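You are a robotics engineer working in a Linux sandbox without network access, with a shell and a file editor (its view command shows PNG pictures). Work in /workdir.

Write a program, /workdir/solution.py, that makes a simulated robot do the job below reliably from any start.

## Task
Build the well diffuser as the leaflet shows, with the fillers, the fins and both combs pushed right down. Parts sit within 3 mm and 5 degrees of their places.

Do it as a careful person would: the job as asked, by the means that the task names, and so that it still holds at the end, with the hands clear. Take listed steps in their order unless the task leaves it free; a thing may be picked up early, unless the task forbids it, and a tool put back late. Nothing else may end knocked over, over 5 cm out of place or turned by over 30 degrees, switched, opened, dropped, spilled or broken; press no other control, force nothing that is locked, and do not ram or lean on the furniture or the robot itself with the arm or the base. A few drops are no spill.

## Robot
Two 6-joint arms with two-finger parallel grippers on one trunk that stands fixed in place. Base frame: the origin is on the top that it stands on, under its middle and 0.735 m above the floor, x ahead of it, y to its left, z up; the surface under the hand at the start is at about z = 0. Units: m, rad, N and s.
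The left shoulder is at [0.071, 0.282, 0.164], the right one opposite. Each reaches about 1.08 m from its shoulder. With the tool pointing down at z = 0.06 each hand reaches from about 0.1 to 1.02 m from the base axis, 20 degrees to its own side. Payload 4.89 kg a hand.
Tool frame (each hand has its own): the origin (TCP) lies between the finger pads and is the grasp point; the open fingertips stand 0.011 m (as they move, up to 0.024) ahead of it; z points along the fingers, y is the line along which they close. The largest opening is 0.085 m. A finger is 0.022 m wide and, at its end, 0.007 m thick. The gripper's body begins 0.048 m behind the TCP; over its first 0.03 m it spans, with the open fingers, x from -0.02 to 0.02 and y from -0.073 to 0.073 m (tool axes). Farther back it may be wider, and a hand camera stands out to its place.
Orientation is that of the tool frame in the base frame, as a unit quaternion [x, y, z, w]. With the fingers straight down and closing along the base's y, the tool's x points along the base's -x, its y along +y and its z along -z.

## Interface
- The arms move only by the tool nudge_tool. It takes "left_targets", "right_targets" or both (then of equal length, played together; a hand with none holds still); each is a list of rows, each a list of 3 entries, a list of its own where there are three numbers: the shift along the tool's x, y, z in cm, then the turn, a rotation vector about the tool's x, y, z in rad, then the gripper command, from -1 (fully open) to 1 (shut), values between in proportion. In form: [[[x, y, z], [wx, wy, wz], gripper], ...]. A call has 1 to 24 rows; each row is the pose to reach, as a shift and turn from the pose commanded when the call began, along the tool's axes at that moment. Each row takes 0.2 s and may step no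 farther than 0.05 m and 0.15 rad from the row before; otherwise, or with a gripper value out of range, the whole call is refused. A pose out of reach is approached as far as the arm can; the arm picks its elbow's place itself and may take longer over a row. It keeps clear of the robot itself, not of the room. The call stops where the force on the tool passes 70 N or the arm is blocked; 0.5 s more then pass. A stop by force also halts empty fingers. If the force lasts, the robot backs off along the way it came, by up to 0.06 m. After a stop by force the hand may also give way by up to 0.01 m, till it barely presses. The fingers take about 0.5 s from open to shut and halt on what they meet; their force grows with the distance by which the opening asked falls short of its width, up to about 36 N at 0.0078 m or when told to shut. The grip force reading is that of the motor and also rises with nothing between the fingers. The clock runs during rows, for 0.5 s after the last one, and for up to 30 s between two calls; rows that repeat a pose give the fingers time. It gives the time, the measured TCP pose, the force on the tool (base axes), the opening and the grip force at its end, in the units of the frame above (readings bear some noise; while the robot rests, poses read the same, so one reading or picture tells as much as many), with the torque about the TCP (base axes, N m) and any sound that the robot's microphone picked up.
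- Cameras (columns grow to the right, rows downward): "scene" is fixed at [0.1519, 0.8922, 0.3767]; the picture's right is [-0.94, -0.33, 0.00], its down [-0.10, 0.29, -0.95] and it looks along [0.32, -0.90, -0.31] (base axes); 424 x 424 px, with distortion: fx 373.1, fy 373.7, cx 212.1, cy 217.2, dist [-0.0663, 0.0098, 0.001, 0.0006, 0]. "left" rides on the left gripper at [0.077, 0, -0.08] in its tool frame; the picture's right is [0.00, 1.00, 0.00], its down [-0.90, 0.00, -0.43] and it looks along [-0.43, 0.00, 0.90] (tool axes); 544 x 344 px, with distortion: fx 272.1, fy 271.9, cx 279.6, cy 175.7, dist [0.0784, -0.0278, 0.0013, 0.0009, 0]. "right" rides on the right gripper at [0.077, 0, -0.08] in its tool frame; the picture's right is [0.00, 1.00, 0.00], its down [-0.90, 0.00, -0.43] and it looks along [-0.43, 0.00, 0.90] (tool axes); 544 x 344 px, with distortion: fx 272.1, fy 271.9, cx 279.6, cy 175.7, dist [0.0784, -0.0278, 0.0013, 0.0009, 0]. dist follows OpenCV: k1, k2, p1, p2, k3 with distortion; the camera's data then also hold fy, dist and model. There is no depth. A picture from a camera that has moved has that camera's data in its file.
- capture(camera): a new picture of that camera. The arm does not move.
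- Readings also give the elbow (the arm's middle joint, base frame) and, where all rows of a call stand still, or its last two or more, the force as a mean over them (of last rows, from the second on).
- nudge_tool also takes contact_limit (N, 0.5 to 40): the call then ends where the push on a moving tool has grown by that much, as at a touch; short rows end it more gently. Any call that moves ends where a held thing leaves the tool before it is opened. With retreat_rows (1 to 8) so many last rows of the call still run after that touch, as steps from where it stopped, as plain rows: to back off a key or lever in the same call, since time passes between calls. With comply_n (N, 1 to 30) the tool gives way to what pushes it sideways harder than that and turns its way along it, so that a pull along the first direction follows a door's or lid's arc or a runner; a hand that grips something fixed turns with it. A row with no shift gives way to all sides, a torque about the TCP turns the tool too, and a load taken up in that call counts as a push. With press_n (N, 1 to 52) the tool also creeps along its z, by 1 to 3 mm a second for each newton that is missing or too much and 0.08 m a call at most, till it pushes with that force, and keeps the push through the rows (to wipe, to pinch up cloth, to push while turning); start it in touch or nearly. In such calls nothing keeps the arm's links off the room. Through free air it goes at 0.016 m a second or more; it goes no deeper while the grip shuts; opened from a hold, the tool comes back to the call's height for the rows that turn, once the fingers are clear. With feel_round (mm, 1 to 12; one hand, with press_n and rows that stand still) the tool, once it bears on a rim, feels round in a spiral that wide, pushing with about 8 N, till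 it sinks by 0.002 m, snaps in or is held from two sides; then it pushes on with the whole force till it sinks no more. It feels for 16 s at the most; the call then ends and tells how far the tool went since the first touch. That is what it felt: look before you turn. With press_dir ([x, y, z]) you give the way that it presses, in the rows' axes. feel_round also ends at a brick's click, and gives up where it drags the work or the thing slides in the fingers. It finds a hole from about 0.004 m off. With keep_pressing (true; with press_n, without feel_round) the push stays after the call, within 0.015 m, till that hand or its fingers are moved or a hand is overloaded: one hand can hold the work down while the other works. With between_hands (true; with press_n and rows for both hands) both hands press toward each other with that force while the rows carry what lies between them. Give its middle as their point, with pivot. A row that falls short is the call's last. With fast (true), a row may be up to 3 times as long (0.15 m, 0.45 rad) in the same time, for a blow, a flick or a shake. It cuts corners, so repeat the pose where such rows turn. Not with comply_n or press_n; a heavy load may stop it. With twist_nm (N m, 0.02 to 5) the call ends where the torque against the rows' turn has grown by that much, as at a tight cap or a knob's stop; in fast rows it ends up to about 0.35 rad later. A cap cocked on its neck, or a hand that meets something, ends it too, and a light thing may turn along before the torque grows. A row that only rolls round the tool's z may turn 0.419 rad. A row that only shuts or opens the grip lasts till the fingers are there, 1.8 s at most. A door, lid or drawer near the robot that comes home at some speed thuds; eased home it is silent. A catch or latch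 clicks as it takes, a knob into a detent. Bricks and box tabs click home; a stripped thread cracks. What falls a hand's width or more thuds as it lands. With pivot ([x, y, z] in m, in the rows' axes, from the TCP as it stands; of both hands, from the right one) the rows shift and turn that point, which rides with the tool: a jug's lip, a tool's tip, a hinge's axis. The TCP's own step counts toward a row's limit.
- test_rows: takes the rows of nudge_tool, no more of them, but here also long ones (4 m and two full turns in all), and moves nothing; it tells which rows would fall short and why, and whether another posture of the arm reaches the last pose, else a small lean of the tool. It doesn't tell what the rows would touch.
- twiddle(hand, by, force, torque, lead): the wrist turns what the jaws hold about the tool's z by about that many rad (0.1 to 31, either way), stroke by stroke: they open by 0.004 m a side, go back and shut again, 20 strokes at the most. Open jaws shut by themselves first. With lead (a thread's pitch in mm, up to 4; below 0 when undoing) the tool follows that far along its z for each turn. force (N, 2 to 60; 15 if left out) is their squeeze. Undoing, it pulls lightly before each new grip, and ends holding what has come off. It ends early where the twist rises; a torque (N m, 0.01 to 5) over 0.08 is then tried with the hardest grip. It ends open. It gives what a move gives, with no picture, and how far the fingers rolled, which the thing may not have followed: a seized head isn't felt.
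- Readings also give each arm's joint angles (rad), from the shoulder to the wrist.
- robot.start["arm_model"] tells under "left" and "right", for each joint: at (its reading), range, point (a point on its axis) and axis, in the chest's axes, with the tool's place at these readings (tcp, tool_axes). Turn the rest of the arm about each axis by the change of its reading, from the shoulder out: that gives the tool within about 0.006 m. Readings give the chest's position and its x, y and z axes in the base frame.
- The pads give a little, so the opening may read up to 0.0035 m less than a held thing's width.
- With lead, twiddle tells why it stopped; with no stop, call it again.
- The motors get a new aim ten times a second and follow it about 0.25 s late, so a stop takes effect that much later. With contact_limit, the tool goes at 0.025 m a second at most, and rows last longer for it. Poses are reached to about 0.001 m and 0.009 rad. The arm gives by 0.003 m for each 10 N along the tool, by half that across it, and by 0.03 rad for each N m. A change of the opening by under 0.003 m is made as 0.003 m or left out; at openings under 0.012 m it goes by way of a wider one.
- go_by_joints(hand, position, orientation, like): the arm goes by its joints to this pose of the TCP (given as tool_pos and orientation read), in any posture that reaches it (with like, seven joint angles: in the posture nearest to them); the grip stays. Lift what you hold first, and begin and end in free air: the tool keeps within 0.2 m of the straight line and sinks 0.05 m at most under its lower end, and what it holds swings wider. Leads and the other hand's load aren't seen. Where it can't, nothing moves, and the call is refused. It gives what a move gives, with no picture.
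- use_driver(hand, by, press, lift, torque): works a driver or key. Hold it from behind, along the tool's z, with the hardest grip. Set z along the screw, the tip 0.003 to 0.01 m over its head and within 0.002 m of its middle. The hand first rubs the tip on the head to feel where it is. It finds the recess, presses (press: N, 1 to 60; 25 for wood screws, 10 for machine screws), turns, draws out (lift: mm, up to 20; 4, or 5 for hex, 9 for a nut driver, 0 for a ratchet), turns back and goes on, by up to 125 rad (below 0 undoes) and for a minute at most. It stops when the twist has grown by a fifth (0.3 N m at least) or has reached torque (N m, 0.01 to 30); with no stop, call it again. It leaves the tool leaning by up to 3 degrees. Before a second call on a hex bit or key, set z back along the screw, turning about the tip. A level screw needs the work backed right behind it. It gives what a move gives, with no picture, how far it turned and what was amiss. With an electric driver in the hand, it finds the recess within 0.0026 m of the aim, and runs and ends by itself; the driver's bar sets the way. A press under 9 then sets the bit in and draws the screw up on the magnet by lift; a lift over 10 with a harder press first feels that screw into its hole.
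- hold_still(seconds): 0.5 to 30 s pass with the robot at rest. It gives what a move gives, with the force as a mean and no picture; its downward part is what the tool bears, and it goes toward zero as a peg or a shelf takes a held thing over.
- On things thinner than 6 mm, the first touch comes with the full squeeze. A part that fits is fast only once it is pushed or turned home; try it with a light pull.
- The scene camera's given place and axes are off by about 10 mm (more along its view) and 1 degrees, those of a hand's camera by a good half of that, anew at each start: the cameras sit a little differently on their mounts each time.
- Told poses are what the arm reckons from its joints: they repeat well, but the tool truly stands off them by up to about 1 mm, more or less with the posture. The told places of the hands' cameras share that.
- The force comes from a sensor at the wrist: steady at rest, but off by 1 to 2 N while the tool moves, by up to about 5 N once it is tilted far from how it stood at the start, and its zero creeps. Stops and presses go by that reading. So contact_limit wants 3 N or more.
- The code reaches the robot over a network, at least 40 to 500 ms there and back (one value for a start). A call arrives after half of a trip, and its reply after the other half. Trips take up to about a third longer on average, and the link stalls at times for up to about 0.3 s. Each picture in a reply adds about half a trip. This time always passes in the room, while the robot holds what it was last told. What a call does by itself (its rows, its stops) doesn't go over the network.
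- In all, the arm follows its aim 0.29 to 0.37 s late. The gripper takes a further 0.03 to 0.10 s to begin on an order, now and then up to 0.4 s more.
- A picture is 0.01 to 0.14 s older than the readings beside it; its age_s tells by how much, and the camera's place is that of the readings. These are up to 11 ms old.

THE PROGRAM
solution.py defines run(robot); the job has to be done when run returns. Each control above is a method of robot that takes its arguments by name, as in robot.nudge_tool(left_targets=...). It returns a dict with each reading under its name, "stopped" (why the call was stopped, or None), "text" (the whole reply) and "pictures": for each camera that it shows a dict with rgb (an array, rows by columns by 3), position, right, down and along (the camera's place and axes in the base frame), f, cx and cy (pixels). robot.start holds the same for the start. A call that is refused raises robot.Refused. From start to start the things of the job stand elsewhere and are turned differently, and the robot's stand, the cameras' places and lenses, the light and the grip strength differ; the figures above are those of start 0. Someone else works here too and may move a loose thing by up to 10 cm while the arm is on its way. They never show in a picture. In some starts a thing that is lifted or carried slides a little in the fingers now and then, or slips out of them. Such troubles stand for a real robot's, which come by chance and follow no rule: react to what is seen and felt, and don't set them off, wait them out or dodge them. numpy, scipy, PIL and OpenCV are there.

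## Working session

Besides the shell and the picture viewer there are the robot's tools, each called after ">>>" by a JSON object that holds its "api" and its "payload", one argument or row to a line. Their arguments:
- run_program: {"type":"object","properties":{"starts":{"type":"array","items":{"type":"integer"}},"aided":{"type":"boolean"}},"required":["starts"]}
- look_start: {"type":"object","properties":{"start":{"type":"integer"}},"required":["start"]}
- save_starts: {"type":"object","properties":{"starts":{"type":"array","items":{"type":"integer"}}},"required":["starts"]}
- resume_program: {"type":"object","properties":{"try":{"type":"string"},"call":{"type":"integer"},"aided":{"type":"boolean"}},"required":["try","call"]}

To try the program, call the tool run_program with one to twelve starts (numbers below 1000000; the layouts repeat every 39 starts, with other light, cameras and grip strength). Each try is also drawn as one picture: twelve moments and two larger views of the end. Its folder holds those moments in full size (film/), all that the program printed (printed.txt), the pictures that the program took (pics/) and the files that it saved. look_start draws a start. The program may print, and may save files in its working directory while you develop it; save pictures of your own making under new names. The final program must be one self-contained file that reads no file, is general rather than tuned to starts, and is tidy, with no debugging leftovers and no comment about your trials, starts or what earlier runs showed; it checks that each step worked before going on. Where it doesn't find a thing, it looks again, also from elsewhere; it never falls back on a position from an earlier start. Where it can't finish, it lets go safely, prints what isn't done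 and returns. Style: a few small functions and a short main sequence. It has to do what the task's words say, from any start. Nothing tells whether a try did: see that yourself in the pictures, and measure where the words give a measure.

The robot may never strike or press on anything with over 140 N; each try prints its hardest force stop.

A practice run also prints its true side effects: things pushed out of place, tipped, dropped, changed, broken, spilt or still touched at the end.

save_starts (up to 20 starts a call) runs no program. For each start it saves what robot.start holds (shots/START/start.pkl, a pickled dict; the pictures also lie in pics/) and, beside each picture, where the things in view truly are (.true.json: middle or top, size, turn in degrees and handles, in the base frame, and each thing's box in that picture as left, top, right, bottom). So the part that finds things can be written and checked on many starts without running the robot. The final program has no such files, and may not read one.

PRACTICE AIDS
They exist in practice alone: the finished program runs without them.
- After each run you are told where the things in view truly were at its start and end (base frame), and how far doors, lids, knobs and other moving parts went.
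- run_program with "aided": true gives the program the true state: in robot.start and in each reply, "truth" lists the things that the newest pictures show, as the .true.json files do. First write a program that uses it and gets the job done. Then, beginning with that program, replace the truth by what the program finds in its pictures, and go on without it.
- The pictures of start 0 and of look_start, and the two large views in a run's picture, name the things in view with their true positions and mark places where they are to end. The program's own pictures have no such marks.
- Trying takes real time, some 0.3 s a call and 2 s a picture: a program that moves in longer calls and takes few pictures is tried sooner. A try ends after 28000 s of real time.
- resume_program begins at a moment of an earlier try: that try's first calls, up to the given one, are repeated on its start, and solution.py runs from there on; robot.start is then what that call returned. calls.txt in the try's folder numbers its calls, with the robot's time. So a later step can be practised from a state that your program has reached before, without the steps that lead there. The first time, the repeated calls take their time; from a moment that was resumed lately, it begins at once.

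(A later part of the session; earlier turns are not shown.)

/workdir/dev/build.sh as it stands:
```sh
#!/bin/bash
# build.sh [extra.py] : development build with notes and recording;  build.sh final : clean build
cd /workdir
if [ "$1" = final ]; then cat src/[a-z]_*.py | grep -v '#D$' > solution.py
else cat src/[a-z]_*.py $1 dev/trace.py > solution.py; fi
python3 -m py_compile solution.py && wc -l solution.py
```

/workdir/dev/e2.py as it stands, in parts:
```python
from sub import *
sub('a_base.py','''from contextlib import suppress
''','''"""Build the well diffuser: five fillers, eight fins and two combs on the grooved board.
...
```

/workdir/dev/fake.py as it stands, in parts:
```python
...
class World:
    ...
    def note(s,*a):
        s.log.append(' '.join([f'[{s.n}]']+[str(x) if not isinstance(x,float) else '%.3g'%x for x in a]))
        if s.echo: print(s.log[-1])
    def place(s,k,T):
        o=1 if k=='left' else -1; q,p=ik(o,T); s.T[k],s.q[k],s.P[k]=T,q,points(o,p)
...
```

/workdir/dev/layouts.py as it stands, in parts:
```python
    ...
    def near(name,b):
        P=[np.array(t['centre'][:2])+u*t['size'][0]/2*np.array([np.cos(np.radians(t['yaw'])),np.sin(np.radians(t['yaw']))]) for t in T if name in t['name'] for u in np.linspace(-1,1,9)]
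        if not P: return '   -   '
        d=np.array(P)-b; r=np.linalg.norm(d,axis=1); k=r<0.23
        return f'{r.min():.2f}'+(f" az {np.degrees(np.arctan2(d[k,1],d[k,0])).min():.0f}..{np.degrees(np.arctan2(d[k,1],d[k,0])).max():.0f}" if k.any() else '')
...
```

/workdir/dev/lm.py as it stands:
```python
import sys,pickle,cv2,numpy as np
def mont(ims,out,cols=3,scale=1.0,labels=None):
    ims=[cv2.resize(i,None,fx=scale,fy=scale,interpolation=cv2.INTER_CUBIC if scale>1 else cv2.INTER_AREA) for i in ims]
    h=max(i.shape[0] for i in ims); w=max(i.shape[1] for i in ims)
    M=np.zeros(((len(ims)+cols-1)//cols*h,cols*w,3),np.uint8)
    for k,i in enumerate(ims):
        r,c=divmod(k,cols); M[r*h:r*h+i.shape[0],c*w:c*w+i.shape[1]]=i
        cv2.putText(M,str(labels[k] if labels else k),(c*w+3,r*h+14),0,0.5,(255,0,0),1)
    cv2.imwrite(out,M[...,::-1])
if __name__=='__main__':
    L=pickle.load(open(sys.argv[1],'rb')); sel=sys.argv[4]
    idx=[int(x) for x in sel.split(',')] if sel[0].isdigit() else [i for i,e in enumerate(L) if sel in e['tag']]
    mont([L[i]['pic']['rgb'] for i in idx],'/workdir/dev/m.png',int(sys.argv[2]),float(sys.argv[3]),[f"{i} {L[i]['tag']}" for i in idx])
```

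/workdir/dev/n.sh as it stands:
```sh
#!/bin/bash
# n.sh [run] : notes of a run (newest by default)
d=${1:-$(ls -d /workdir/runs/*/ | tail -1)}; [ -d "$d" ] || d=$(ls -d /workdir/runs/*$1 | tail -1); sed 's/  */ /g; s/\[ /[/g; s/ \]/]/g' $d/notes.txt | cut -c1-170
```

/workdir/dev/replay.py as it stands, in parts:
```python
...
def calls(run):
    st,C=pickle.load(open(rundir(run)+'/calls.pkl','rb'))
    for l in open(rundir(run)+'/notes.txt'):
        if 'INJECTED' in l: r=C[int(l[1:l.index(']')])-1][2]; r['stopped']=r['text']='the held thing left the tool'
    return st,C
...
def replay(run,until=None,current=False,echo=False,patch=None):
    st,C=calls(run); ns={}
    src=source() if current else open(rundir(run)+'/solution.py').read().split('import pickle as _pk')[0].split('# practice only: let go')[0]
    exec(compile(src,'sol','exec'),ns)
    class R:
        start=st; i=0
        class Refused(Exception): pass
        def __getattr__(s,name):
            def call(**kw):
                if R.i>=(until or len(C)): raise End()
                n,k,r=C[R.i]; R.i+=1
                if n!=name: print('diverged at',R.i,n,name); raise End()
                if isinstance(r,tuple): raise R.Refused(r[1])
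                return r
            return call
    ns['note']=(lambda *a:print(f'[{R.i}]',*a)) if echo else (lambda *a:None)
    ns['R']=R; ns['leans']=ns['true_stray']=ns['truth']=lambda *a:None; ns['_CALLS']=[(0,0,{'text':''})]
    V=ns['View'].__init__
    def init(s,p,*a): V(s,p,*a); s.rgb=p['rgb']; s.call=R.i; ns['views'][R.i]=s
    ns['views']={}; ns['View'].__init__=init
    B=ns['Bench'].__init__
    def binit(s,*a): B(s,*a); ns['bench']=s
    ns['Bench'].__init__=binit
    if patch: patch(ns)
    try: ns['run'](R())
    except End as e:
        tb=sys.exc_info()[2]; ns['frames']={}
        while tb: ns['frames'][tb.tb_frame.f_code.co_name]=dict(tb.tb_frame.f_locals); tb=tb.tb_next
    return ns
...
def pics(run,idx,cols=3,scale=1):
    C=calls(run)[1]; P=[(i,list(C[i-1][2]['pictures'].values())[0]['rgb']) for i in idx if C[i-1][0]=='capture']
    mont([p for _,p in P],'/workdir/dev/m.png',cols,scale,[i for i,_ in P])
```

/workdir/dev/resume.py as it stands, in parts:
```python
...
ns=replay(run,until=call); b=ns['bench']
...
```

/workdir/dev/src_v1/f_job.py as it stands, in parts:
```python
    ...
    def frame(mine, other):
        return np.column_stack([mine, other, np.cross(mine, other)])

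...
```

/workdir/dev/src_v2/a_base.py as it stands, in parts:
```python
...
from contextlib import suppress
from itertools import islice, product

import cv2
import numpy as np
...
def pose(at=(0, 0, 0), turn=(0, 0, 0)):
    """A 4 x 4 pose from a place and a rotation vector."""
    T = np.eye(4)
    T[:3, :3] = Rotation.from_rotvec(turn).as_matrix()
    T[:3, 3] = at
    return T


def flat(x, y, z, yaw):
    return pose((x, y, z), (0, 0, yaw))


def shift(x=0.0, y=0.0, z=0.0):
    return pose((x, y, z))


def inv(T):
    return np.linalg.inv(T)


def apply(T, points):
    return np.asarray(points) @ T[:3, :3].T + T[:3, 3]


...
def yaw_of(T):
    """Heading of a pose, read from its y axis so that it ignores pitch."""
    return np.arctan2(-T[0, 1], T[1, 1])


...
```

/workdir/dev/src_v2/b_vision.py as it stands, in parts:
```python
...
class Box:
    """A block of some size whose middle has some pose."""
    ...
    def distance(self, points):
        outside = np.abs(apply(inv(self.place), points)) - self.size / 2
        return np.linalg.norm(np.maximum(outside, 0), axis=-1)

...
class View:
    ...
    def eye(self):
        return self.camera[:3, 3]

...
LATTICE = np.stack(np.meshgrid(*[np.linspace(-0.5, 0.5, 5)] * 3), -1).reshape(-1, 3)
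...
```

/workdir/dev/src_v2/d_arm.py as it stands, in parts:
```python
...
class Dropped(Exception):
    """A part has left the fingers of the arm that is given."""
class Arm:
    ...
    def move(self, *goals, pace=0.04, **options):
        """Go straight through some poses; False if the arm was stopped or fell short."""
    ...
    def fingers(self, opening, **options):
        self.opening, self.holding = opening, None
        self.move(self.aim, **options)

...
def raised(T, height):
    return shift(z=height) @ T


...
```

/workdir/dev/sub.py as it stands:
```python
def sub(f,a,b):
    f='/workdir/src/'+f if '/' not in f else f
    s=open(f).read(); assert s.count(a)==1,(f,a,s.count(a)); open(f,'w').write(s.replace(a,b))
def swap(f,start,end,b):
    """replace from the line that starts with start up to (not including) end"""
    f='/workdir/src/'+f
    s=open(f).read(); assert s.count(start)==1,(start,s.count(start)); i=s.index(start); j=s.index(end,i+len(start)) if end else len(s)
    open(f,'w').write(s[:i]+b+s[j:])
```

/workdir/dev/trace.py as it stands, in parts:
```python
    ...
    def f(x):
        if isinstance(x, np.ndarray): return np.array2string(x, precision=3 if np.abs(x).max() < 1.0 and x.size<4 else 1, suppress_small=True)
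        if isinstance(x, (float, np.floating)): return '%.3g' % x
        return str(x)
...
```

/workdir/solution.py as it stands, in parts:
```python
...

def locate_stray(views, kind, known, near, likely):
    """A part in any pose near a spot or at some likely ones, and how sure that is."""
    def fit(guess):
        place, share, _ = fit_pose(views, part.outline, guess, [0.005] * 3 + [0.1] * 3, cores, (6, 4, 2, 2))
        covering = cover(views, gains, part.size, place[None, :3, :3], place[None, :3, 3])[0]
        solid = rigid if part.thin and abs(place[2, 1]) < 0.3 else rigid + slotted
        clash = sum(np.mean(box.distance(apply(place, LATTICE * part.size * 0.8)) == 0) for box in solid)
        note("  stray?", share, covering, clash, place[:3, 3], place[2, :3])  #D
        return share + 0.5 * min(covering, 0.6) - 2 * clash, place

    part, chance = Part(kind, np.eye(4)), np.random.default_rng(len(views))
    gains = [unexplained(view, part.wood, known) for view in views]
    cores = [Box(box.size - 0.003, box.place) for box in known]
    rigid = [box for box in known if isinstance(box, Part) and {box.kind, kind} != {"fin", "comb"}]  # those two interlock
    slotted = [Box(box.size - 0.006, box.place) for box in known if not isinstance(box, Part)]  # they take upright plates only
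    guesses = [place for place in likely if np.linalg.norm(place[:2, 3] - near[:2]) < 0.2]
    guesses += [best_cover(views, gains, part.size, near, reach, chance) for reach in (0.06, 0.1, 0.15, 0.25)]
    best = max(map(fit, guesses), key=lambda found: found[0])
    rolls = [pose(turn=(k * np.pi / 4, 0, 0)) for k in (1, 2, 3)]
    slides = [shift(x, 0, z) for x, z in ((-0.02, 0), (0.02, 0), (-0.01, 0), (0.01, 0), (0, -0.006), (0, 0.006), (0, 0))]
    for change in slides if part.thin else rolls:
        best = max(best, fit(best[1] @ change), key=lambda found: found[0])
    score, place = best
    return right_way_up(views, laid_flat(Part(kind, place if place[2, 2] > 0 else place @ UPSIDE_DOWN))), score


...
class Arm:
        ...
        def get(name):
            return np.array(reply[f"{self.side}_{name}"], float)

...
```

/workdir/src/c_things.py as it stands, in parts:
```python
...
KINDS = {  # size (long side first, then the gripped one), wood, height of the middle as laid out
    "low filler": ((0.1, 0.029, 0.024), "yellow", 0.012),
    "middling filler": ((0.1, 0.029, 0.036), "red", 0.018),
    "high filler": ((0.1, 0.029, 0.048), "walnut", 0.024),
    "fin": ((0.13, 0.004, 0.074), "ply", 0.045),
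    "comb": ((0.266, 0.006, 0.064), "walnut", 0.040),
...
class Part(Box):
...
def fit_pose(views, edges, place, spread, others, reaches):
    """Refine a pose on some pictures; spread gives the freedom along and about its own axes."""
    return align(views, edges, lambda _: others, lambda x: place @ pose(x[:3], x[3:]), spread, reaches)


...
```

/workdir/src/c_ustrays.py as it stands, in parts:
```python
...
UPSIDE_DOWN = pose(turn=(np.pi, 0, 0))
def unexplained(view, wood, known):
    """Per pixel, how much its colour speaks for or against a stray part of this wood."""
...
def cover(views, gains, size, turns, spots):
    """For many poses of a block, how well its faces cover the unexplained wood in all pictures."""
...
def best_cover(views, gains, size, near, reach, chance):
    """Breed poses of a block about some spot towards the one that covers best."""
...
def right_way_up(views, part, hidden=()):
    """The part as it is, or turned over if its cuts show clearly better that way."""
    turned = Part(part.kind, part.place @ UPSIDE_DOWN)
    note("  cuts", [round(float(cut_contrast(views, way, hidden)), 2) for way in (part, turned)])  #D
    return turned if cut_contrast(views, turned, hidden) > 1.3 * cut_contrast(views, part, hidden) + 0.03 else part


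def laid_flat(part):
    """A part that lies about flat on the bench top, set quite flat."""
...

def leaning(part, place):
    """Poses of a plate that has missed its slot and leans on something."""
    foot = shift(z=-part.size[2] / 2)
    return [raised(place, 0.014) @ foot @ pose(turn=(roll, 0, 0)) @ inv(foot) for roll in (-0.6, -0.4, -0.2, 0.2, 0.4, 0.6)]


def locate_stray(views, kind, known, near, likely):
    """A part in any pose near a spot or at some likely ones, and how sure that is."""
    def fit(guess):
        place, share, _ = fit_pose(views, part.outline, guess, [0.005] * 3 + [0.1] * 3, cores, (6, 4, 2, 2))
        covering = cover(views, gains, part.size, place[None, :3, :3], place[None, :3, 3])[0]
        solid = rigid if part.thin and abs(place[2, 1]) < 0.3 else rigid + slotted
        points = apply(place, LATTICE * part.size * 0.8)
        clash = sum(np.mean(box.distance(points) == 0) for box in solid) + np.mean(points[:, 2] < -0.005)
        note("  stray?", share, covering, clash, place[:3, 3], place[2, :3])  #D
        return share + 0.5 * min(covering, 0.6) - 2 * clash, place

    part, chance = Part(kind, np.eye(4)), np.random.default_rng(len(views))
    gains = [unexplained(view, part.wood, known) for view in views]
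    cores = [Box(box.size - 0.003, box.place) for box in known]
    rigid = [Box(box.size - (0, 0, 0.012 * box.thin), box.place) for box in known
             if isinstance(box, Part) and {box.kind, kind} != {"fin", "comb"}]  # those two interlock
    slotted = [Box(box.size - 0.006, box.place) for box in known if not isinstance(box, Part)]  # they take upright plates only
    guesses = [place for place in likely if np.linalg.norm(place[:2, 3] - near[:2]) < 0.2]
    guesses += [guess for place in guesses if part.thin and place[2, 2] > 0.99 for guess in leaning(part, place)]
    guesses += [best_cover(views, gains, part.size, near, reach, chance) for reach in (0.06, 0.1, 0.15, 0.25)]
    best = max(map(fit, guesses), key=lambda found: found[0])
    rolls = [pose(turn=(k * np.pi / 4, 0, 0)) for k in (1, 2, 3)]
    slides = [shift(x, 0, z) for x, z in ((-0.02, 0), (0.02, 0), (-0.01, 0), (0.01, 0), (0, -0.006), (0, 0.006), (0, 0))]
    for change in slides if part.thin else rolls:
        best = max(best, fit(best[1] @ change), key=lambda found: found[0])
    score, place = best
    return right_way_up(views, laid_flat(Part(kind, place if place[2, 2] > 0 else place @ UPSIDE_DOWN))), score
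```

```bash
cd /workdir/dev; cat > inject_rack.py <<'E'


# practice only: let go of a lifted fin just beside its slot, to rehearse the recovery
_take = take
_rng = None
def take(bench, arm, part, grip):
    global _rng
    _rng = _rng or np.random.default_rng(int(abs(arm.robot.start["left_tool_pos"][0]) * 1e4) + 3)
    fresh = part is not bench.stray
    held = _take(bench, arm, part, grip)
    if held and fresh and part.thin and _rng.random() < 0.55:
        rest = [p for p in bench.loose if p.kind == part.kind]
        way = np.sign(apply(inv(part.place), rest[0].place[:3, 3])[1]) if rest else 1
        P = arm.aim @ held.place
        aside, roll = way * _rng.uniform(-0.004, 0.004), -way * _rng.uniform(-0.05, 0.25)
        foot = shift(z=-part.size[2] / 2)
        P = P @ shift(_rng.uniform(-0.008, 0.008), aside, 0) @ foot @ pose(turn=(roll, 0, 0)) @ inv(foot)
        arm.move(P @ inv(held.place), pace=0.004)
        arm.fingers(0.012)
        note("LETGO", aside * way * 1e3, -roll * way)
        raise Dropped(arm)
    return held
E
./build.sh /workdir/dev/inject_rack.py
```

```text
1776 solution.py
```

>>> {"api": "run_program", "payload": {
  "starts": [326,10],
  "aided": true
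}}

```text
start 326: the program ran to its end; ended at 6572 s after 3900 calls; force stops 1, the hardest at 70 N; side effects: none; picture: runs/081_start326/film.png
truly, at the start (base frame, m): grooved backboard middle [0.426, 0.036, 0.016], turned -92.0 degrees; low well filler middle [0.188, -0.039, 0.012], turned -89.0 degrees; low well filler middle [0.279, -0.16, 0.012], turned -139.0 degrees; middling well filler middle [0.467, -0.17, 0.018], turned -105.0 degrees; high well filler middle [0.431, -0.258, 0.024], turned -121.0 degrees; plywood fin middle [0.473, 0.404, 0.045], turned -30.0 degrees; plywood fin middle [0.459, 0.379, 0.045], turned -30.0 degrees; plywood fin middle [0.445, 0.355, 0.045], turned -30.0 degrees; plywood fin middle [0.431, 0.331, 0.045], turned -30.0 degrees; plywood fin middle [0.417, 0.306, 0.045], turned -30.0 degrees; plywood fin middle [0.404, 0.282, 0.045], turned -30.0 degrees; plywood fin middle [0.39, 0.258, 0.045], turned -30.0 degrees; plywood fin middle [0.376, 0.234, 0.045], turned -30.0 degrees; walnut comb middle [0.38, -0.382, 0.04], turned -17.0 degrees; walnut comb middle [0.369, -0.416, 0.04], turned -17.0 degrees; leaflet middle [0.659, -0.023, 0.133], turned -95.0 degrees
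truly, at the end (base frame, m): grooved backboard middle [0.421, 0.036, 0.016], turned -93.0 degrees; low well filler middle [0.427, 0.137, 0.03], turned -93.0 degrees; plywood fin middle [0.544, 0.365, 0.045], turned 5.0 degrees; plywood fin middle [0.548, 0.337, 0.045], turned 5.0 degrees; plywood fin middle [0.426, 0.087, 0.05], turned -3.0 degrees; plywood fin middle [0.416, -0.083, 0.045], turned -3.0 degrees; walnut comb middle [0.38, -0.382, 0.04], turned -17.0 degrees; walnut comb middle [0.369, -0.416, 0.04], turned -17.0 degrees; two-inch tile block middle [0.385, 0.763, 0.025], turned -97.0 degrees; maple sample middle [0.339, -0.744, 0.008], turned -102.0 degrees; three-inch tile block middle [0.457, 0.677, 0.038], turned -101.0 degrees; walnut sample middle [0.245, -0.688, 0.008], turned -93.0 degrees; leaflet middle [0.553, -0.995, 0.133], turned -97.0 degrees
Not finished: a fin could not be put in. Still to go in: fin, fin, comb, comb

start 10: the program ran to its end; ended at 1535 s after 1003 calls; force stops 0; side effects: none; picture: runs/081_start10/film.png
truly, at the start (base frame, m): grooved backboard middle [0.307, -0.15, 0.016], turned 176.0 degrees; low well filler middle [0.234, -0.349, 0.012], turned -91.0 degrees; low well filler middle [0.275, -0.398, 0.012], turned -85.0 degrees; middling well filler middle [0.229, -0.476, 0.018], turned -68.0 degrees; middling well filler middle [0.262, -0.287, 0.018], turned 84.0 degrees; high well filler middle [0.458, -0.47, 0.024], turned 105.0 degrees; plywood fin middle [0.402, 0.252, 0.045], turned 10.0 degrees; plywood fin middle [0.407, 0.224, 0.045], turned 10.0 degrees; plywood fin middle [0.412, 0.197, 0.045], turned 10.0 degrees; plywood fin middle [0.417, 0.169, 0.045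], turned 10.0 degrees; plywood fin middle [0.421, 0.142, 0.045], turned 10.0 degrees; plywood fin middle [0.426, 0.114, 0.045], turned 10.0 degrees; plywood fin middle [0.431, 0.087, 0.045], turned 10.0 degrees; plywood fin middle [0.436, 0.059, 0.045], turned 10.0 degrees; walnut comb middle [0.204, -0.572, 0.04], turned 18.0 degrees; walnut comb middle [0.215, -0.606, 0.04], turned 18.0 degrees
truly, at the end (base frame, m): grooved backboard middle [0.308, -0.148, 0.016], turned 177.0 degrees; low well filler middle [0.41, -0.154, 0.03], turned -3.0 degrees; low well filler middle [0.206, -0.143, 0.03], turned -3.0 degrees; middling well filler middle [0.274, -0.146, 0.036], turned -3.0 degrees; middling well filler middle [0.342, -0.15, 0.036], turned 177.0 degrees; high well filler middle [0.308, -0.148, 0.042], turned 177.0 degrees; plywood fin middle [0.189, -0.141, 0.045], turned -93.0 degrees; plywood fin middle [0.223, -0.143, 0.045], turned -93.0 degrees; plywood fin middle [0.257, -0.145, 0.045], turned -93.0 degrees; plywood fin middle [0.291, -0.147, 0.045], turned -93.0 degrees; plywood fin middle [0.325, -0.149, 0.045], turned -93.0 degrees; plywood fin middle [0.359, -0.151, 0.045], turned -93.0 degrees; plywood fin middle [0.393, -0.153, 0.045], turned -93.0 degrees; plywood fin middle [0.427, -0.155, 0.045], turned -93.0 degrees; walnut comb middle [0.311, -0.094, 0.05], turned 177.0 degrees; walnut comb middle [0.305, -0.202, 0.05], turned 177.0 degrees
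```

```bash
cd /workdir/dev; ./n.sh 081_start326 | grep "LETGO\|DROP\|\] stray \|true stray\|==\|drag\|pinch\|ended\|gripped\|meeting" | sed -n '16,150p' | cut -c1-130
```

```text
[207] == fin left at [0.375 0.234 0.045] grip [0. -0. 1.] [0.016 -0. 0.041]
[218] pinch True [0.095 -0.251 -0.086] [-0.2 0.2 0.2]
[219] gripped 0.004
[250] == fin left at [0.389 0.258 0.045] grip [0. -0. 1.] [0.016 -0. 0.041]
[261] pinch True [-0.124 0.179 -0.171] [0. 0.2 0.2]
[262] gripped 0.004
[265] LETGO 1.57 0.207
[265] DROPPED fin [0.388 0.279 0.109]
[291] stray 0.708 [0.397 0.269 0.056] [0.007 0.411 0.912]
[291] true stray off [-1.2 -1.4 0.4] tilt 22 mine 24 [0.021, 0.091]
[316] stray 0.714 [0.397 0.271 0.059] [-0.002 0.427 0.904]
[316] true stray off [-1.4 -3.1 -3.] tilt 22 mine 25 [0.021, 0.091]
[341] stray 0.669 [0.397 0.271 0.059] [-0.006 0.427 0.904]
[341] true stray off [-1.3 -2.9 -2.7] tilt 22 mine 25 [0.021, 0.091]
[366] stray 0.689 [0.397 0.269 0.055] [-0.007 0.412 0.911]
[366] true stray off [-1.1 -1.3 0.8] tilt 22 mine 24 [0.021, 0.091]
[391] stray 0.395 [0.421 -0.041 0.057] [0.016 -0.18 -0.984]
[391] true stray off [-1.3 -41.7 -11.7] tilt 0 mine 170 [0.008, 0.082]
[416] stray 0.378 [0.539 0.705 0.035] [0.091 -0.254 -0.963]
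[416] true stray off [-66.3 -301.1 9.6] tilt 0 mine 164 [0.008, 0.082]
[444] stray 0.508 [0.331 -0.032 0.037] [-0. -0.012 1.]
[444] true stray off [88.6 -50.7 8.] tilt 0 mine 1 [0.008, 0.082]
[450] drag [-83.1 34.4 0.] [0.211 0.371 0.904] [0.726 -0.313 -0.915] [-0.2 -0.1 0.1]
[478] stray 0.491 [0.398 0.273 0.052] [-0.023 -0.38 -0.925]
[478] true stray off [6.2 11.4 -6.9] tilt 4 mine 158 [0.008, 0.082]
[503] stray 0.841 [0.388 0.259 0.045] [0. -0.003 1.]
[503] true stray off [0.679 -0.561 -0.479] tilt 0 mine 0 [0.008, 0.082]
[505] == fin left at [0.388 0.259 0.045] grip [0. -0. 1.] [0.016 -0. 0.041]
[509] pinch True [0.208 0.134 -0.049] [-0.2 0.5 0.1]
[510] gripped 0.004
[544] == fin left at [0.403 0.282 0.045] grip [0. -0. 1.] [0.016 -0. 0.041]
[564] == fin left at [0.403 0.282 0.045] grip [-0. -0. 1.] [-0.016 0. 0.041]
[576] pinch True [0.087 0.305 0.322] [-0.2 0.6 0.2]
[577] gripped 0.004
[610] == fin left at [0.417 0.306 0.045] grip [0. -0. 1.] [0.016 -0. 0.047]
[623] pinch True [0.057 -0.585 -0.073] [-0.1 0.4 0.3]
[624] gripped 0.004
[627] LETGO -3.97 0.0915
[627] DROPPED fin [0.412 0.316 0.117]
[653] stray 0.708 [0.432 0.318 0.056] [-0.003 0.43 0.903]
[653] true stray off [-0.7 -1. 0.2] tilt 23 mine 25 [0.021, 0.091]
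[678] stray 0.672 [0.431 0.318 0.056] [0. 0.429 0.903]
[678] true stray off [-0.4 -1.2 0.4] tilt 23 mine 25 [0.021, 0.091]
[703] stray 0.649 [0.432 0.318 0.056] [0. 0.431 0.903]
[703] true stray off [-0.7 -1.1 0.3] tilt 23 mine 26 [0.021, 0.091]
[728] stray 0.869 [0.431 0.317 0.057] [-0.002 0.39 0.921]
[728] true stray off [-0.214 0.445 -0.602] tilt 23 mine 23 [0.021, 0.091]
[753] stray 0.654 [0.431 0.318 0.055] [-0.005 0.429 0.903]
[753] true stray off [-0.4 -1.3 0.6] tilt 23 mine 25 [0.021, 0.091]
[758] drag [-83.1 34.4 0.] [0.193 0.339 0.921] [0.196 -0.329 0.404] [0.2 0.1 0.6]
[786] stray 0.575 [0.398 0.279 0.027] [0.012 0.997 0.079]
[786] true stray off [25.1 28.5 17.7] tilt 4 mine 85 [0.008, 0.082]
[811] stray 0.589 [0.409 0.289 0.027] [0.028 0.999 0.016]
[811] true stray off [14.2 18.7 18.5] tilt 4 mine 89 [0.008, 0.082]
[836] stray 0.599 [0.405 0.291 0.029] [0.062 0.998 0.014]
[836] true stray off [18.2 16.6 16.5] tilt 4 mine 89 [0.008, 0.082]
[861] stray 0.643 [0.408 0.289 0.027] [0.04 0.999 0.026]
[861] true stray off [14.5 18.7 17.9] tilt 4 mine 88 [0.008, 0.082]
[886] stray 0.307 [0.522 0.71 0.046] [0.405 -0.843 0.354]
[886] true stray off [-46.6 -304.2 -0.6] tilt 0 mine 69 [0.008, 0.082]
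[912] stray -0.051 [0.433 -0.056 0.046] [0.018 -0.136 0.991]
[912] true stray off [-13.8 6.7 -0.6] tilt 0 mine 8 [0.008, 0.082]
[941] stray 0.135 [0.347 -0.009 0.023] [0.056 -0.53 0.846]
[941] true stray off [74.4 -6.7 21.6] tilt 0 mine 32 [0.008, 0.082]
[945] == fin left at [0.408 0.289 0.027] grip [0.247 0.969 0.] [0.004 0.018 0.]
[950] pinch False [-0.2 0.6 -7.] [-0.7 -0.6 -0.7]
[977] stray 0.636 [0.411 0.291 0.026] [0.012 -0.999 0.03]
[977] true stray off [12.3 18.7 19.2] tilt 4 mine 88 [0.008, 0.082]
[1002] stray 0.599 [0.409 0.291 0.027] [0.032 0.999 0.006]
[1002] true stray off [13.8 19.3 18.3] tilt 4 mine 90 [0.008, 0.082]
[1027] stray 0.624 [0.409 0.291 0.027] [0.031 0.999 0.014]
[1027] true stray off [14.2 19.1 18.2] tilt 4 mine 89 [0.008, 0.082]
[1052] stray 0.729 [0.408 0.291 0.026] [0.021 0.999 0.044]
[1052] true stray off [14.5 19.2 18.6] tilt 4 mine 87 [0.008, 0.082]
[1077] stray 0.336 [0.422 0.018 0.041] [0.009 -0.015 1.]
[1077] true stray off [-1.2 -33.8 4.] tilt 0 mine 1 [0.008, 0.082]
[1102] stray 0.384 [0.527 0.712 0.037] [-0. 0. 1.]
[1102] true stray off [-52.1 -305.1 8.] tilt 0 mine 0 [0.008, 0.082]
[1130] stray 0.145 [0.355 -0.042 0.05] [0.111 -0.383 0.917]
[1130] true stray off [63.5 -6.7 -4.7] tilt 0 mine 23 [0.008, 0.082]
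[1136] drag [-83.1 34.4 0.] [-0.048 0.004 0.999] [-0. 0.7 10.9] [-0.2 -0.4 0.6]
[1164] stray 0.542 [0.398 0.28 0.027] [0.023 0.996 0.086]
[1164] true stray off [12.9 34.5 17.5] tilt 0 mine 85 [0.008, 0.082]
[1189] stray 0.615 [0.412 0.295 0.027] [0.032 0.999 0.013]
[1189] true stray off [-0.6 19.7 18.2] tilt 0 mine 89 [0.008, 0.082]
[1214] stray 0.626 [0.398 0.281 0.026] [0.018 -1. 0.]
[1214] true stray off [13. 34.2 19.1] tilt 0 mine 90 [0.008, 0.082]
[1239] stray 0.638 [0.409 0.291 0.026] [0.021 0.999 0.04]
[1239] true stray off [2.3 24.4 18.9] tilt 0 mine 88 [0.008, 0.082]
[1264] stray 0.316 [0.539 0.712 0.026] [0.081 -0.923 0.376]
[1264] true stray off [-63.9 -304.8 18.6] tilt 0 mine 68 [0.008, 0.082]
[1290] stray 0.303 [0.412 -0.043 0.046] [-0.007 0.157 0.988]
[1290] true stray off [6.5 -5.6 -0.7] tilt 0 mine 9 [0.008, 0.082]
[1319] stray 0.279 [-0.015 -0.341 0.029] [-0.054 0.776 0.628]
[1319] true stray off [431.8 257.7 16.3] tilt 0 mine 51 [0.008, 0.082]
[1325] drag [-83.1 34.4 0.] [-0.045 0.001 0.999] [0.1 -0.2 13.6] [0. 0.4 -0.3]
[1353] stray 0.889 [0.352 0.347 0.043] [-0.08 -0.066 0.995]
[1353] true stray off [0.107 -0.141 -0.834] tilt 6 mine 6 [0.0, 0.084]
[1355] == fin left at [0.352 0.347 0.043] grip [0. -0. 1.] [0.016 -0. 0.047]
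[1361] pinch True [0.488 0.449 0.188] [-0.5 -0.5 -0.1]
[1362] gripped 0.004
[1394] == fin left at [0.431 0.33 0.045] grip [0. -0. 1.] [0.016 -0. 0.047]
[1414] == fin left at [0.433 0.334 0.045] grip [-0. -0. 1.] [-0.016 0. 0.047]
[1426] pinch True [0.048 -0.105 -0.453] [0. 0. 0.3]
[1427] gripped 0.004
[1460] == fin left at [0.447 0.359 0.045] grip [0. -0. 1.] [0.016 -0. 0.041]
[1473] pinch True [-0.365 -0.648 0.1] [0.3 -0.2 -0.1]
[1474] gripped 0.004
[1503] == fin left at [0.461 0.383 0.045] grip [0. -0. 1.] [0.016 -0. 0.041]
[1516] pinch True [-0.009 0.161 0.39] [0. 0.3 0.]
[1517] gripped 0.004
[1520] LETGO 1.59 0.237
[1520] DROPPED fin [0.458 0.409 0.109]
[1543] stray 0.879 [0.468 0.397 0.056] [0.005 0.425 0.905]
[1543] true stray off [-0.111 -0.405 -0.391] tilt 25 mine 25 [0.021, 0.09]
[1548] drag [-88.3 17.6 0.] [0.218 0.366 0.905] [-0.607 0.054 0.813] [0. -0.1 0.7]
[1576] stray 0.325 [0.439 0.404 0.048] [-0.028 0.414 0.91]
[1576] true stray off [10.3 9.6 -3.4] tilt 4 mine 24 [0.008, 0.082]
[1598] stray 0.572 [0.404 0.329 0.031] [-0.034 0.976 0.216]
[1598] true stray off [2.9 -5. -17.8] tilt 0 mine 78 [0.0, 0.026]
[1623] stray 0.709 [0.412 0.344 0.025] [0.011 -1. 0.001]
[1623] true stray off [-5.4 -19.8 -12.2] tilt 0 mine 90 [0.0, 0.026]
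[1648] stray 0.69 [0.401 0.318 0.028] [0.01 0.994 0.107]
[1648] true stray off [6.2 6. -14.8] tilt 0 mine 84 [0.0, 0.026]
[1673] stray 0.222 [0.423 0.373 0.] [0.061 0.989 -0.136]
[1673] true stray off [12.9 17.4 44.7] tilt 4 mine 98 [0.008, 0.082]
[1699] stray 0.742 [0.396 0.295 0.026] [0.022 1. -0.01]
[1699] true stray off [39.9 94.9 18.6] tilt 4 mine 91 [0.008, 0.082]
[1728] stray 0.565 [0.326 -0.024 0.037] [-0. -0.014 1.]
[1728] true stray off [93.4 9.3 8.] tilt 0 mine 1 [0.008, 0.082]
[1732] == fin left at [0.396 0.295 0.026] grip [0. 1. 0.] [0.049 0.015 0.]
[1739] pinch True [0. -0.1 4.2] [0.2 0.1 -0.7]
[1740] gripped 0
[1767] stray 0.757 [0.394 0.323 0.029] [0.067 0.998 0.003]
[1767] true stray off [2.3 8. -16.] tilt 0 mine 90 [0.0, 0.026]
```

```bash
cd /workdir/dev; ./n.sh 081_start10 | grep "LETGO\|DROP\|\] stray \|true stray\|drag\|ended\|meeting" | cut -c1-130
```

```text
[362] LETGO 1.52 0.107
[362] DROPPED fin [0.408 0.149 0.117]
[388] stray 0.901 [0.425 0.14 0.045] [-0.001 0.062 0.998]
[388] true stray off [-0.024 0.592 -0.289] tilt 4 mine 4 [0.008, 0.082]
[443] LETGO -0.229 -0.0444
[443] DROPPED fin [0.402 0.161 0.117]
[469] stray 0.87 [0.416 0.167 0.045] [-0.001 0.057 0.998]
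[469] true stray off [-0.292 0.078 -0.292] tilt 3 mine 3 [0.008, 0.082]
[525] LETGO 2.92 0.162
[525] DROPPED fin [0.39 0.207 0.109]
[551] stray 0.688 [0.408 0.211 0.056] [-0.003 -0.452 0.892]
[551] true stray off [0.327 -0.995 0.406] tilt 24 mine 27 [0.021, 0.09]
[576] stray 0.754 [0.408 0.212 0.06] [0.004 -0.424 0.906]
[576] true stray off [0.2 -1.5 -3.9] tilt 24 mine 25 [0.021, 0.09]
[601] stray 0.668 [0.408 0.211 0.055] [-0.001 -0.453 0.892]
[601] true stray off [0.4 -1. 0.9] tilt 24 mine 27 [0.021, 0.09]
[626] stray 0.829 [0.408 0.209 0.056] [-0.001 -0.411 0.911]
[626] true stray off [0.037 0.532 -0.271] tilt 24 mine 24 [0.021, 0.09]
[651] stray 0.797 [0.408 0.211 0.06] [0.004 -0.423 0.906]
[651] true stray off [0.2 -1.4 -4.] tilt 24 mine 25 [0.021, 0.09]
[657] drag [-83.1 -34.4 0.] [-0.073 0.405 0.911] [0.106 -0.179 0.692] [-0.6 0.2 1.]
[685] stray 0.441 [0.405 0.21 0.055] [0. -0.428 0.904]
[685] true stray off [-1.4 15.4 -10.] tilt 3 mine 25 [0.008, 0.082]
[710] stray 0.956 [0.409 0.193 0.045] [0.001 0.061 0.998]
[710] true stray off [-0.54 -0.364 -0.229] tilt 4 mine 4 [0.008, 0.082]
[811] DROPPED fin [0.381 0.255 0.111]
[837] stray 0.848 [0.396 0.258 0.045] [-0. -0.05 0.999]
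[837] true stray off [-0.713 -0.143 -0.377] tilt 3 mine 3 [0.008, 0.082]
```

```bash
cd /workdir/dev; export OMP_NUM_THREADS=1; cat resume.py; cat > t50.py <<'E'
"""collect look-rounds of a run without replaying the slow fits: t50.py run upto"""
from replay import *
run,upto=sys.argv[1],int(sys.argv[2]); keep=set(map(int,sys.argv[3].split(',')))
C=calls(run)[1]
def patch(ns):
    old=ns['locate_stray']
    def ls(views,kind,known,near,likely):
        T=[t for v in views for t in C[v.call-1][2].get('truth',[]) if kind in t['name'].replace(' well','') and 'holder' not in t['name']]
        if ns['R'].i in keep:
            pickle.dump(dict(run=run,call=ns['R'].i,kind=kind,near=near,likely=likely,truth=T,known=[(getattr(b,'kind',None),b.size,b.place) for b in known],
              views=[(list(C[v.call-1][2]['pictures'].values())[0],v.mount,v.opening) for v in views]),open(f'/workdir/dev/strays/{run}_{ns["R"].i}.pkl','wb'))
        return old(views,kind,known,near,likely)
    ns['locate_stray']=ls
    V=ns['View'].__init__
    def init(s,p,m,o): V(s,p,m,o); s.opening=o; ns['views'].clear()
    ns['View'].__init__=init
replay(run,until=upto,patch=patch)
E
grep -n "practice only" ../runs/081_start326/solution.py; ls -la ../runs/081_start326/calls.pkl
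(timeout 500 python3 t50.py 081_start326 870 291,316,478,503,653,678,786,811,836 ; timeout 500 python3 t50.py 081_start10 715 551,576,685,710 ) 2>&1 | tail; ls strays | grep 081
```

```text
"""resume.py run call extra.py : build solution.py whose resumed(robot) gives the bench as it was at that call"""
import sys,subprocess
from replay import *
run,call,extra=sys.argv[1],int(sys.argv[2]),sys.argv[3]
ns=replay(run,until=call); b=ns['bench']
def pack(x):
    if isinstance(x,np.ndarray): return f'np.array({x.tolist()})'
    if isinstance(x,ns['Part']): return f'Part({x.kind!r},{pack(x.place)})'
    if isinstance(x,ns['Box']): return f'Box({pack(x.size)},{pack(x.place)})'
    if isinstance(x,(list,tuple)): return '['+','.join(map(pack,x))+']'
    if isinstance(x,dict): return '{'+','.join(f'{k!r}:{pack(v)}' for k,v in x.items())+'}'
    if isinstance(x,np.generic): return repr(x.item())
    return repr(x)
st=calls(run)[0]
src='\n\ndef resumed(robot):\n    start=robot.start; robot.start=dict(start,arm_model=%s)\n    bench=Bench(robot)\n'%pack({s:{'point':[list(st['arm_model'][s]['point'][0])]} for s in ('left','right')})
src+='    bench.__dict__.update(%s)\n'%pack({k:v for k,v in b.__dict__.items() if k!='arms'})
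for i,a in enumerate(b.arms): src+='    bench.arms[%d].__dict__.update(%s)\n'%(i,pack({k:v for k,v in a.__dict__.items() if k!='robot'}))
src+='    return bench\n'
open('/tmp/extra.py','w').write(src+open(extra).read())
subprocess.run(['/workdir/dev/build.sh','/tmp/extra.py'])
1716:# practice only: let go of a lifted fin just beside its slot, to rehearse the recovery
-rw-r--r-- 1 agent agent 594277018 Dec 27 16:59 ../runs/081_start326/calls.pkl
diverged at 264 nudge_tool test_rows
diverged at 361 nudge_tool test_rows
```

```bash
cd /workdir/dev; export OMP_NUM_THREADS=1; sed -i "s/split('# practice only: let go')/split('# practice only: let go of parts')/" replay.py
timeout 500 python3 t50.py 081_start326 870 291,316,478,503,653,678,786,811,836 & timeout 500 python3 t50.py 081_start10 715 551,576,685,710; wait; ls strays | grep 081
```

```text
081_start10_551.pkl
081_start10_576.pkl
081_start10_685.pkl
081_start10_710.pkl
081_start326_291.pkl
081_start326_316.pkl
081_start326_478.pkl
081_start326_503.pkl
081_start326_653.pkl
081_start326_678.pkl
081_start326_786.pkl
081_start326_811.pkl
081_start326_836.pkl
```

```bash
cd /workdir/dev; export OMP_NUM_THREADS=1; python3 - <<'E'
from sub import *
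swap('c_ustrays.py','def leaning(part, place):',None,'''def rolled(part, roll):
    """A turn of a part about its lower edge, in its own frame."""
    return pose((0, 0, -part.size[2] / 2), (roll, 0, 0)) @ shift(z=part.size[2] / 2)


def slot_poses(part, place):
    """Poses of a plate whose foot is at about the same spot: down in a slot there, or leaning on its rim."""
    upright = flat(*apply(place, (0, 0, -part.size[2] / 2))[:2], KINDS[part.kind][2], yaw_of(place))
    return [upright] + [raised(upright, 0.014) @ rolled(part, roll) for roll in (-0.6, -0.4, -0.2, 0.2, 0.4, 0.6)]


def locate_stray(views, kind, known, near, likely):
    """A part in any pose near a spot or at some likely ones, and how sure that is."""
    def fit(guess):
        place, share, _ = fit_pose(views, part.outline, guess, [0.005] * 3 + [0.1] * 3, cores, (6, 4, 2, 2))
        covering = cover(views, gains, part.size, place[None, :3, :3], place[None, :3, 3])[0]
        solid = rigid if part.thin and abs(place[2, 1]) < 0.3 else rigid + slotted
        points = apply(place, LATTICE * part.size * 0.8)
        clash = sum(np.mean(box.distance(points) == 0) for box in solid) + np.mean(points[:, 2] < -0.005)
        note("  stray?", share, covering, clash, place[:3, 3], place[2, :3])  #D
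        return share + 0.5 * min(covering, 0.6) - 2 * clash, place

    def refine(guesses):
        best = max(map(fit, guesses), key=lambda found: found[0])
        for change in changes:
            best = max(best, fit(best[1] @ change), key=lambda found: found[0])
        return best

    part, chance = Part(kind, np.eye(4)), np.random.default_rng(len(views))
    gains = [unexplained(view, part.wood, known) for view in views]
    cores = [Box(box.size - 0.003, box.place) for box in known]
    rigid = [Box(box.size - (0, 0, 0.012 * box.thin), box.place) for box in known
             if isinstance(box, Part) and {box.kind, kind} != {"fin", "comb"}]  # those two interlock
    slotted = [Box(box.size - 0.006, box.place) for box in known if not isinstance(box, Part)]  # they take upright plates only
    likely = [place for place in likely if np.linalg.norm(place[:2, 3] - near[:2]) < 0.2]
    changes = [pose(turn=(k * np.pi / 4, 0, 0)) for k in (1, 2, 3)]
    if part.thin:
        likely += [guess for place in likely if place[2, 2] > 0.8 for guess in slot_poses(part, place)]
        changes = [shift(way * x, 0, way * z) for x, z in ((0.04, 0), (0.02, 0), (0.01, 0), (0, 0.006)) for way in (-1, 1)]
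        changes += [rolled(part, roll) for roll in (-0.045, 0.045, 0)]
    bred = [best_cover(views, gains, part.size, near, reach, chance) for reach in (0.06, 0.1, 0.15, 0.25)]
    score, place = max(map(refine, filter(None, (likely, bred))), key=lambda found: found[0])
    return right_way_up(views, laid_flat(Part(kind, place if place[2, 2] > 0 else place @ UPSIDE_DOWN))), score
''')
E
time timeout 550 python3 t25.py _start326;  python3 t25.py 081_start10
```

```text
079_start326_a     fin    8 score 0.81 off   1.5 tilt  21 mine  25  from near 16 [405, 298, 56]
079_start326_b     fin    8 score 0.79 off   1.6 tilt  21 mine  26  from near 16 [405, 298, 55]
081_start326_291   fin    8 score 0.91 off   0.3 tilt  22 mine  21  from near 13 [396, 268, 56]
081_start326_316   fin    8 score 0.71 off   4.5 tilt  22 mine  25  from near 2 [397, 271, 59]
081_start326_478   fin    8 score 0.80 off   0.7 tilt   0 mine   0  from near 89 [389, 258, 45]
081_start326_503   fin    8 score 0.84 off   1.0 tilt   0 mine   0  from near 17 [388, 259, 45]
081_start326_653   fin    8 score 0.71 off   1.3 tilt  23 mine  25  from near 19 [432, 318, 56]
081_start326_678   fin    8 score 0.85 off   0.5 tilt  23 mine  22  from near 1 [431, 317, 56]
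081_start326_786   fin    8 score 0.80 off   0.9 tilt   4 mine   3  from near 86 [422, 308, 45]
081_start326_811   fin    8 score 0.59 off  29.9 tilt   4 mine  89  from near 38 [409, 289, 27]
081_start326_836   fin    8 score 0.86 off   1.0 tilt   4 mine   3  from near 24 [422, 308, 45]
081_start10_551    fin    8 score 0.77 off   4.5 tilt  24 mine  25  from near 18 [408, 211, 60]
081_start10_576    fin    8 score 0.84 off   0.4 tilt  24 mine  24  from near 1 [408, 210, 56]
081_start10_685    fin    8 score 0.83 off   0.5 tilt   4 mine   3  from near 85 [408, 193, 45]
081_start10_710    fin    8 score 0.96 off   0.7 tilt   4 mine   4  from near 17 [409, 193, 45]
real	1m1.274s
user	1m57.160s
sys	0m1.756s
```

```bash
cd /workdir/dev; export OMP_NUM_THREADS=1; python3 - <<'E'
from sub import *
sub('c_ustrays.py','''    def refine(guesses):
        best = max(map(fit, guesses), key=lambda found: found[0])
        for change in changes:
            best = max(best, fit(best[1] @ change), key=lambda found: found[0])
        return best
''','''    def refine(best):
        for change in changes:
            best = max(best, fit(best[1] @ change), key=itemgetter(0))
        return best
''')
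swap('c_ustrays.py','    likely = [place for place in likely','    return right_way_up(views, laid','''    guesses = [place for place in likely if np.linalg.norm(place[:2, 3] - near[:2]) < 0.2]
    changes = [pose(turn=(k * np.pi / 4, 0, 0)) for k in (1, 2, 3)]
    if part.thin:
        guesses += [guess for place in guesses if place[2, 2] > 0.8 for guess in slot_poses(part, place)]
        changes = [shift(x) for x in (-0.04, 0.04, -0.02, 0.02, -0.01, 0.01)]
        changes += [shift(z=z) @ rolled(part, roll) for z in (-0.005, 0.005, 0) for roll in (-0.045, 0.045, 0)]
    guesses += [best_cover(views, gains, part.size, near, reach, chance) for reach in (0.06, 0.1, 0.15, 0.25)]
    best_of = {round(2.4 * abs(place[2, 1])): (score, place)  # upright, leaning and lying
               for score, place in sorted(map(fit, guesses), key=itemgetter(0))}
    score, place = max(map(refine, best_of.values()), key=itemgetter(0))
''')
sub('a_base.py','from itertools import islice, product\n','from itertools import islice, product\nfrom operator import itemgetter\n')
E
grep -n "key=lambda fit\|key=lambda sighting" ../src/*.py; head -30 ../src/a_base.py; time timeout 570 python3 t25.py > /tmp/new.txt; cat > cmp25.py <<'E'
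import re
def rd(f): return {l.split()[0]:l for l in open(f)}
A,B=rd('/tmp/base.txt'),rd('/tmp/new.txt')
for k,b in B.items():
    a=A.get(k,''); f=lambda l:re.sub(r'\s+',' ',re.sub(r'from near \d+','',l[18:])).strip()
    n=lambda l:[float(x) for x in re.findall(r'-?[\d.]+',f(l))]
    if not a or any(abs(x-y)>t for x,y,t in zip(n(a),n(b),[0,0.03,1,3,3,2,2,2])): print(k,f(a),'|',f(b))
print(len(B))
E
python3 cmp25.py
```

```text
../src/c_things.py:83:    return max(fits, key=lambda fit: fit[0])
../src/e_bench.py:174:        for score, place in sorted(sightings(view, kind, count, known), key=lambda sighting: -sighting[0]):
../src/e_bench.py:282:            share, board = max((share, board), fit_board(view, outline, self.fitted, hidden, LEVEL, (8, 4, 2, 2)), key=lambda fit: fit[0])
"""Build the well diffuser: five fillers, eight fins and two combs on the grooved board.

The hand cameras find the board and the parts by their colours and edges. Each part is looked at again before
it is gripped, gauged in the hand, fed into its place by touch, pushed home and checked. A part that has been
moved or has fallen is looked for and taken anew. The main sequence is run(), at the end.
"""
from contextlib import suppress
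from itertools import islice, product
from operator import itemgetter

import cv2
import numpy as np
from scipy import ndimage
from scipy.optimize import least_squares
from scipy.spatial.transform import Rotation

FULL_OPENING = 0.085
CAMERA_TILT = np.radians(25.5)


# ---------------------------------------------------------------- poses

def pose(at=(0, 0, 0), turn=(0, 0, 0)):
    """A 4 x 4 pose from a place and a rotation vector."""
    T = np.eye(4)
    T[:3, :3] = Rotation.from_rotvec(turn).as_matrix()
    T[:3, 3] = at
    return T


032_start0_421 fin 8 score 0.64 off 1.0 tilt 25 mine 28 [383, 249, 56] | fin 8 score 0.80 off 1.2 tilt 25 mine 25 [383, 247, 56]
039_start10_981 comb 8 score 0.22 off 334.5 tilt 0 mine 50 [79, -447, 54] | comb 8 score 0.19 off 393.0 tilt 0 mine 42 [18, -451, 26]
039_start10_999 comb 2 score 0.87 off 259.9 tilt 0 mine 13 [257, -559, 11] | comb 2 score 0.68 off 282.5 tilt 0 mine 17 [251, -578, 80]
070_start153_301 fin 8 score 0.61 no truth [347, 87, 48] | fin 8 score 0.80 no truth [346, 90, 37]
079_start326_a fin 8 score 0.38 off 15.1 tilt 21 mine 4 [395, 286, 50] | fin 8 score 0.84 off 0.5 tilt 21 mine 23 [404, 297, 56]
079_start326_b fin 8 score 0.63 off 5.1 tilt 21 mine 27 [405, 300, 60] | fin 8 score 0.87 off 0.4 tilt 21 mine 23 [404, 297, 56]
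081_start10_551  | fin 8 score 0.87 off 0.4 tilt 24 mine 24 [408, 210, 56]
081_start10_576  | fin 8 score 0.86 off 0.4 tilt 24 mine 24 [408, 210, 56]
081_start10_685  | fin 8 score 0.83 off 0.4 tilt 4 mine 3 [408, 193, 45]
081_start10_710  | fin 8 score 0.96 off 0.7 tilt 4 mine 4 [409, 193, 45]
081_start326_291  | fin 8 score 0.91 off 0.3 tilt 22 mine 21 [396, 268, 56]
081_start326_316  | fin 8 score 0.93 off 0.5 tilt 22 mine 21 [396, 268, 56]
081_start326_478  | fin 8 score 0.79 off 0.7 tilt 0 mine 0 [389, 258, 45]
081_start326_503  | fin 8 score 0.84 off 1.0 tilt 0 mine 0 [388, 259, 45]
081_start326_653  | fin 8 score 0.82 off 0.6 tilt 23 mine 23 [431, 317, 56]
081_start326_678  | fin 8 score 0.85 off 0.5 tilt 23 mine 22 [431, 317, 56]
081_start326_786  | fin 8 score 0.81 off 0.9 tilt 4 mine 3 [422, 308, 45]
081_start326_811  | fin 8 score 0.87 off 0.9 tilt 4 mine 3 [422, 308, 45]
081_start326_836  | fin 8 score 0.86 off 1.0 tilt 4 mine 3 [422, 308, 45]
95
real	9m26.589s
user	18m20.112s
sys	0m10.184s
```

```bash
cd /workdir/dev; cp final_v2.py ../solution.py; export OMP_NUM_THREADS=1; grep 070_start153 /tmp/new.txt; python3 t25.py 070_start153_301 show 124 | tail -2; ./n.sh 070_start153 | sed -n '/^\[2[4-9][0-9]\]/p;/^\[3[0-9][0-9]\]/p' | grep -v "stray?" | cut -c1-140 | head -50
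```

```text
070_start153_152   middli 8 score 1.19 no truth [412, -135, 18]
070_start153_301   fin    8 score 0.80 no truth [346, 90, 37]
070_start153_326   fin    8 score 0.61 no truth [354, 91, 37]
070_start153_351   fin    8 score 0.53 no truth [352, 91, 45]
070_start153_387   fin    8 score 0.82 no truth [346, 90, 45]
  cuts [0.21, 0.05]
0.8035203234545337 no truth [0.33 0.03 0.25] set()
[243] board 0.947 outline 1 [0.481 0.79] 0.279
[243] held 0.787 change [1.5 0.5 -2.6] 0.302
[248] lowered True off [0.729 0.273 0.101] [0.7 0.4 -0.6]
[250] push 10.2 -> [2.5 0.8 3.] [-0.2 -0.1 0.]
[250] pushed False off [0.4 0.4 -2.4] [2.5 0.8 3.]
[253] leans []
[253] board 0.859 outline 0 [-0.079 0.242] 0.129
[253] check 80 0
[258] == fin left at [0.306 0.269 0.045] grip 0 [0.016 -0. 0.041] -1.22e-16
[266] part fin 0.757 0.923 [0.2 0.1 2.2] [2.4 -0.] -7.81
[266] ends 0.934
[270] pinch True [-0.948 -0.134 -0.38] [0.3 1.1 0.7]
[271] gripped 0.004
[275] TEXT heard: thud
[275] TEXT stopped in row 12 (left hand): the held thing left the tool; the commanded pose is now the measured one
[275] DROPPED fin [0.332 0.035 0.196]
[301] board 0.781 outline 2 [-0.188 -0.938] -1.27
[301] cuts [3.02, 0.1]
[301] stray 0.607 [0.347 0.087 0.048] [-0.003 0.719 0.695]
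[326] board 0.7 outline 0 [0.131 0.251] -0.0448
[326] cuts [0.09, 0.03]
[326] stray 0.607 [0.354 0.091 0.037] [0.001 0.074 0.997]
[351] board 0.733 outline 0 [-0.138 -0.219] -0.0518
[351] cuts [0.14, 0.09]
[351] stray 0.517 [0.353 0.091 0.045] [-0.055 0.734 0.677]
[353] == fin left at [0.354 0.091 0.037] grip 0 [-0.016 0. 0.047] 1.22e-16
[359] pinch True [-0.4 -0. -3.3] [0.8 2.5 1.]
[360] gripped 0
[387] board 0.727 outline 0 [0.433 -0.004] 0.2
[387] cuts [2.86, 0.07]
[387] stray 0.826 [0.346 0.09 0.045] [0.005 0.71 0.704]
[394] == fin left at [0.346 0.09 0.045] grip 0 [0.052 -0. 0.043] -0.247
```

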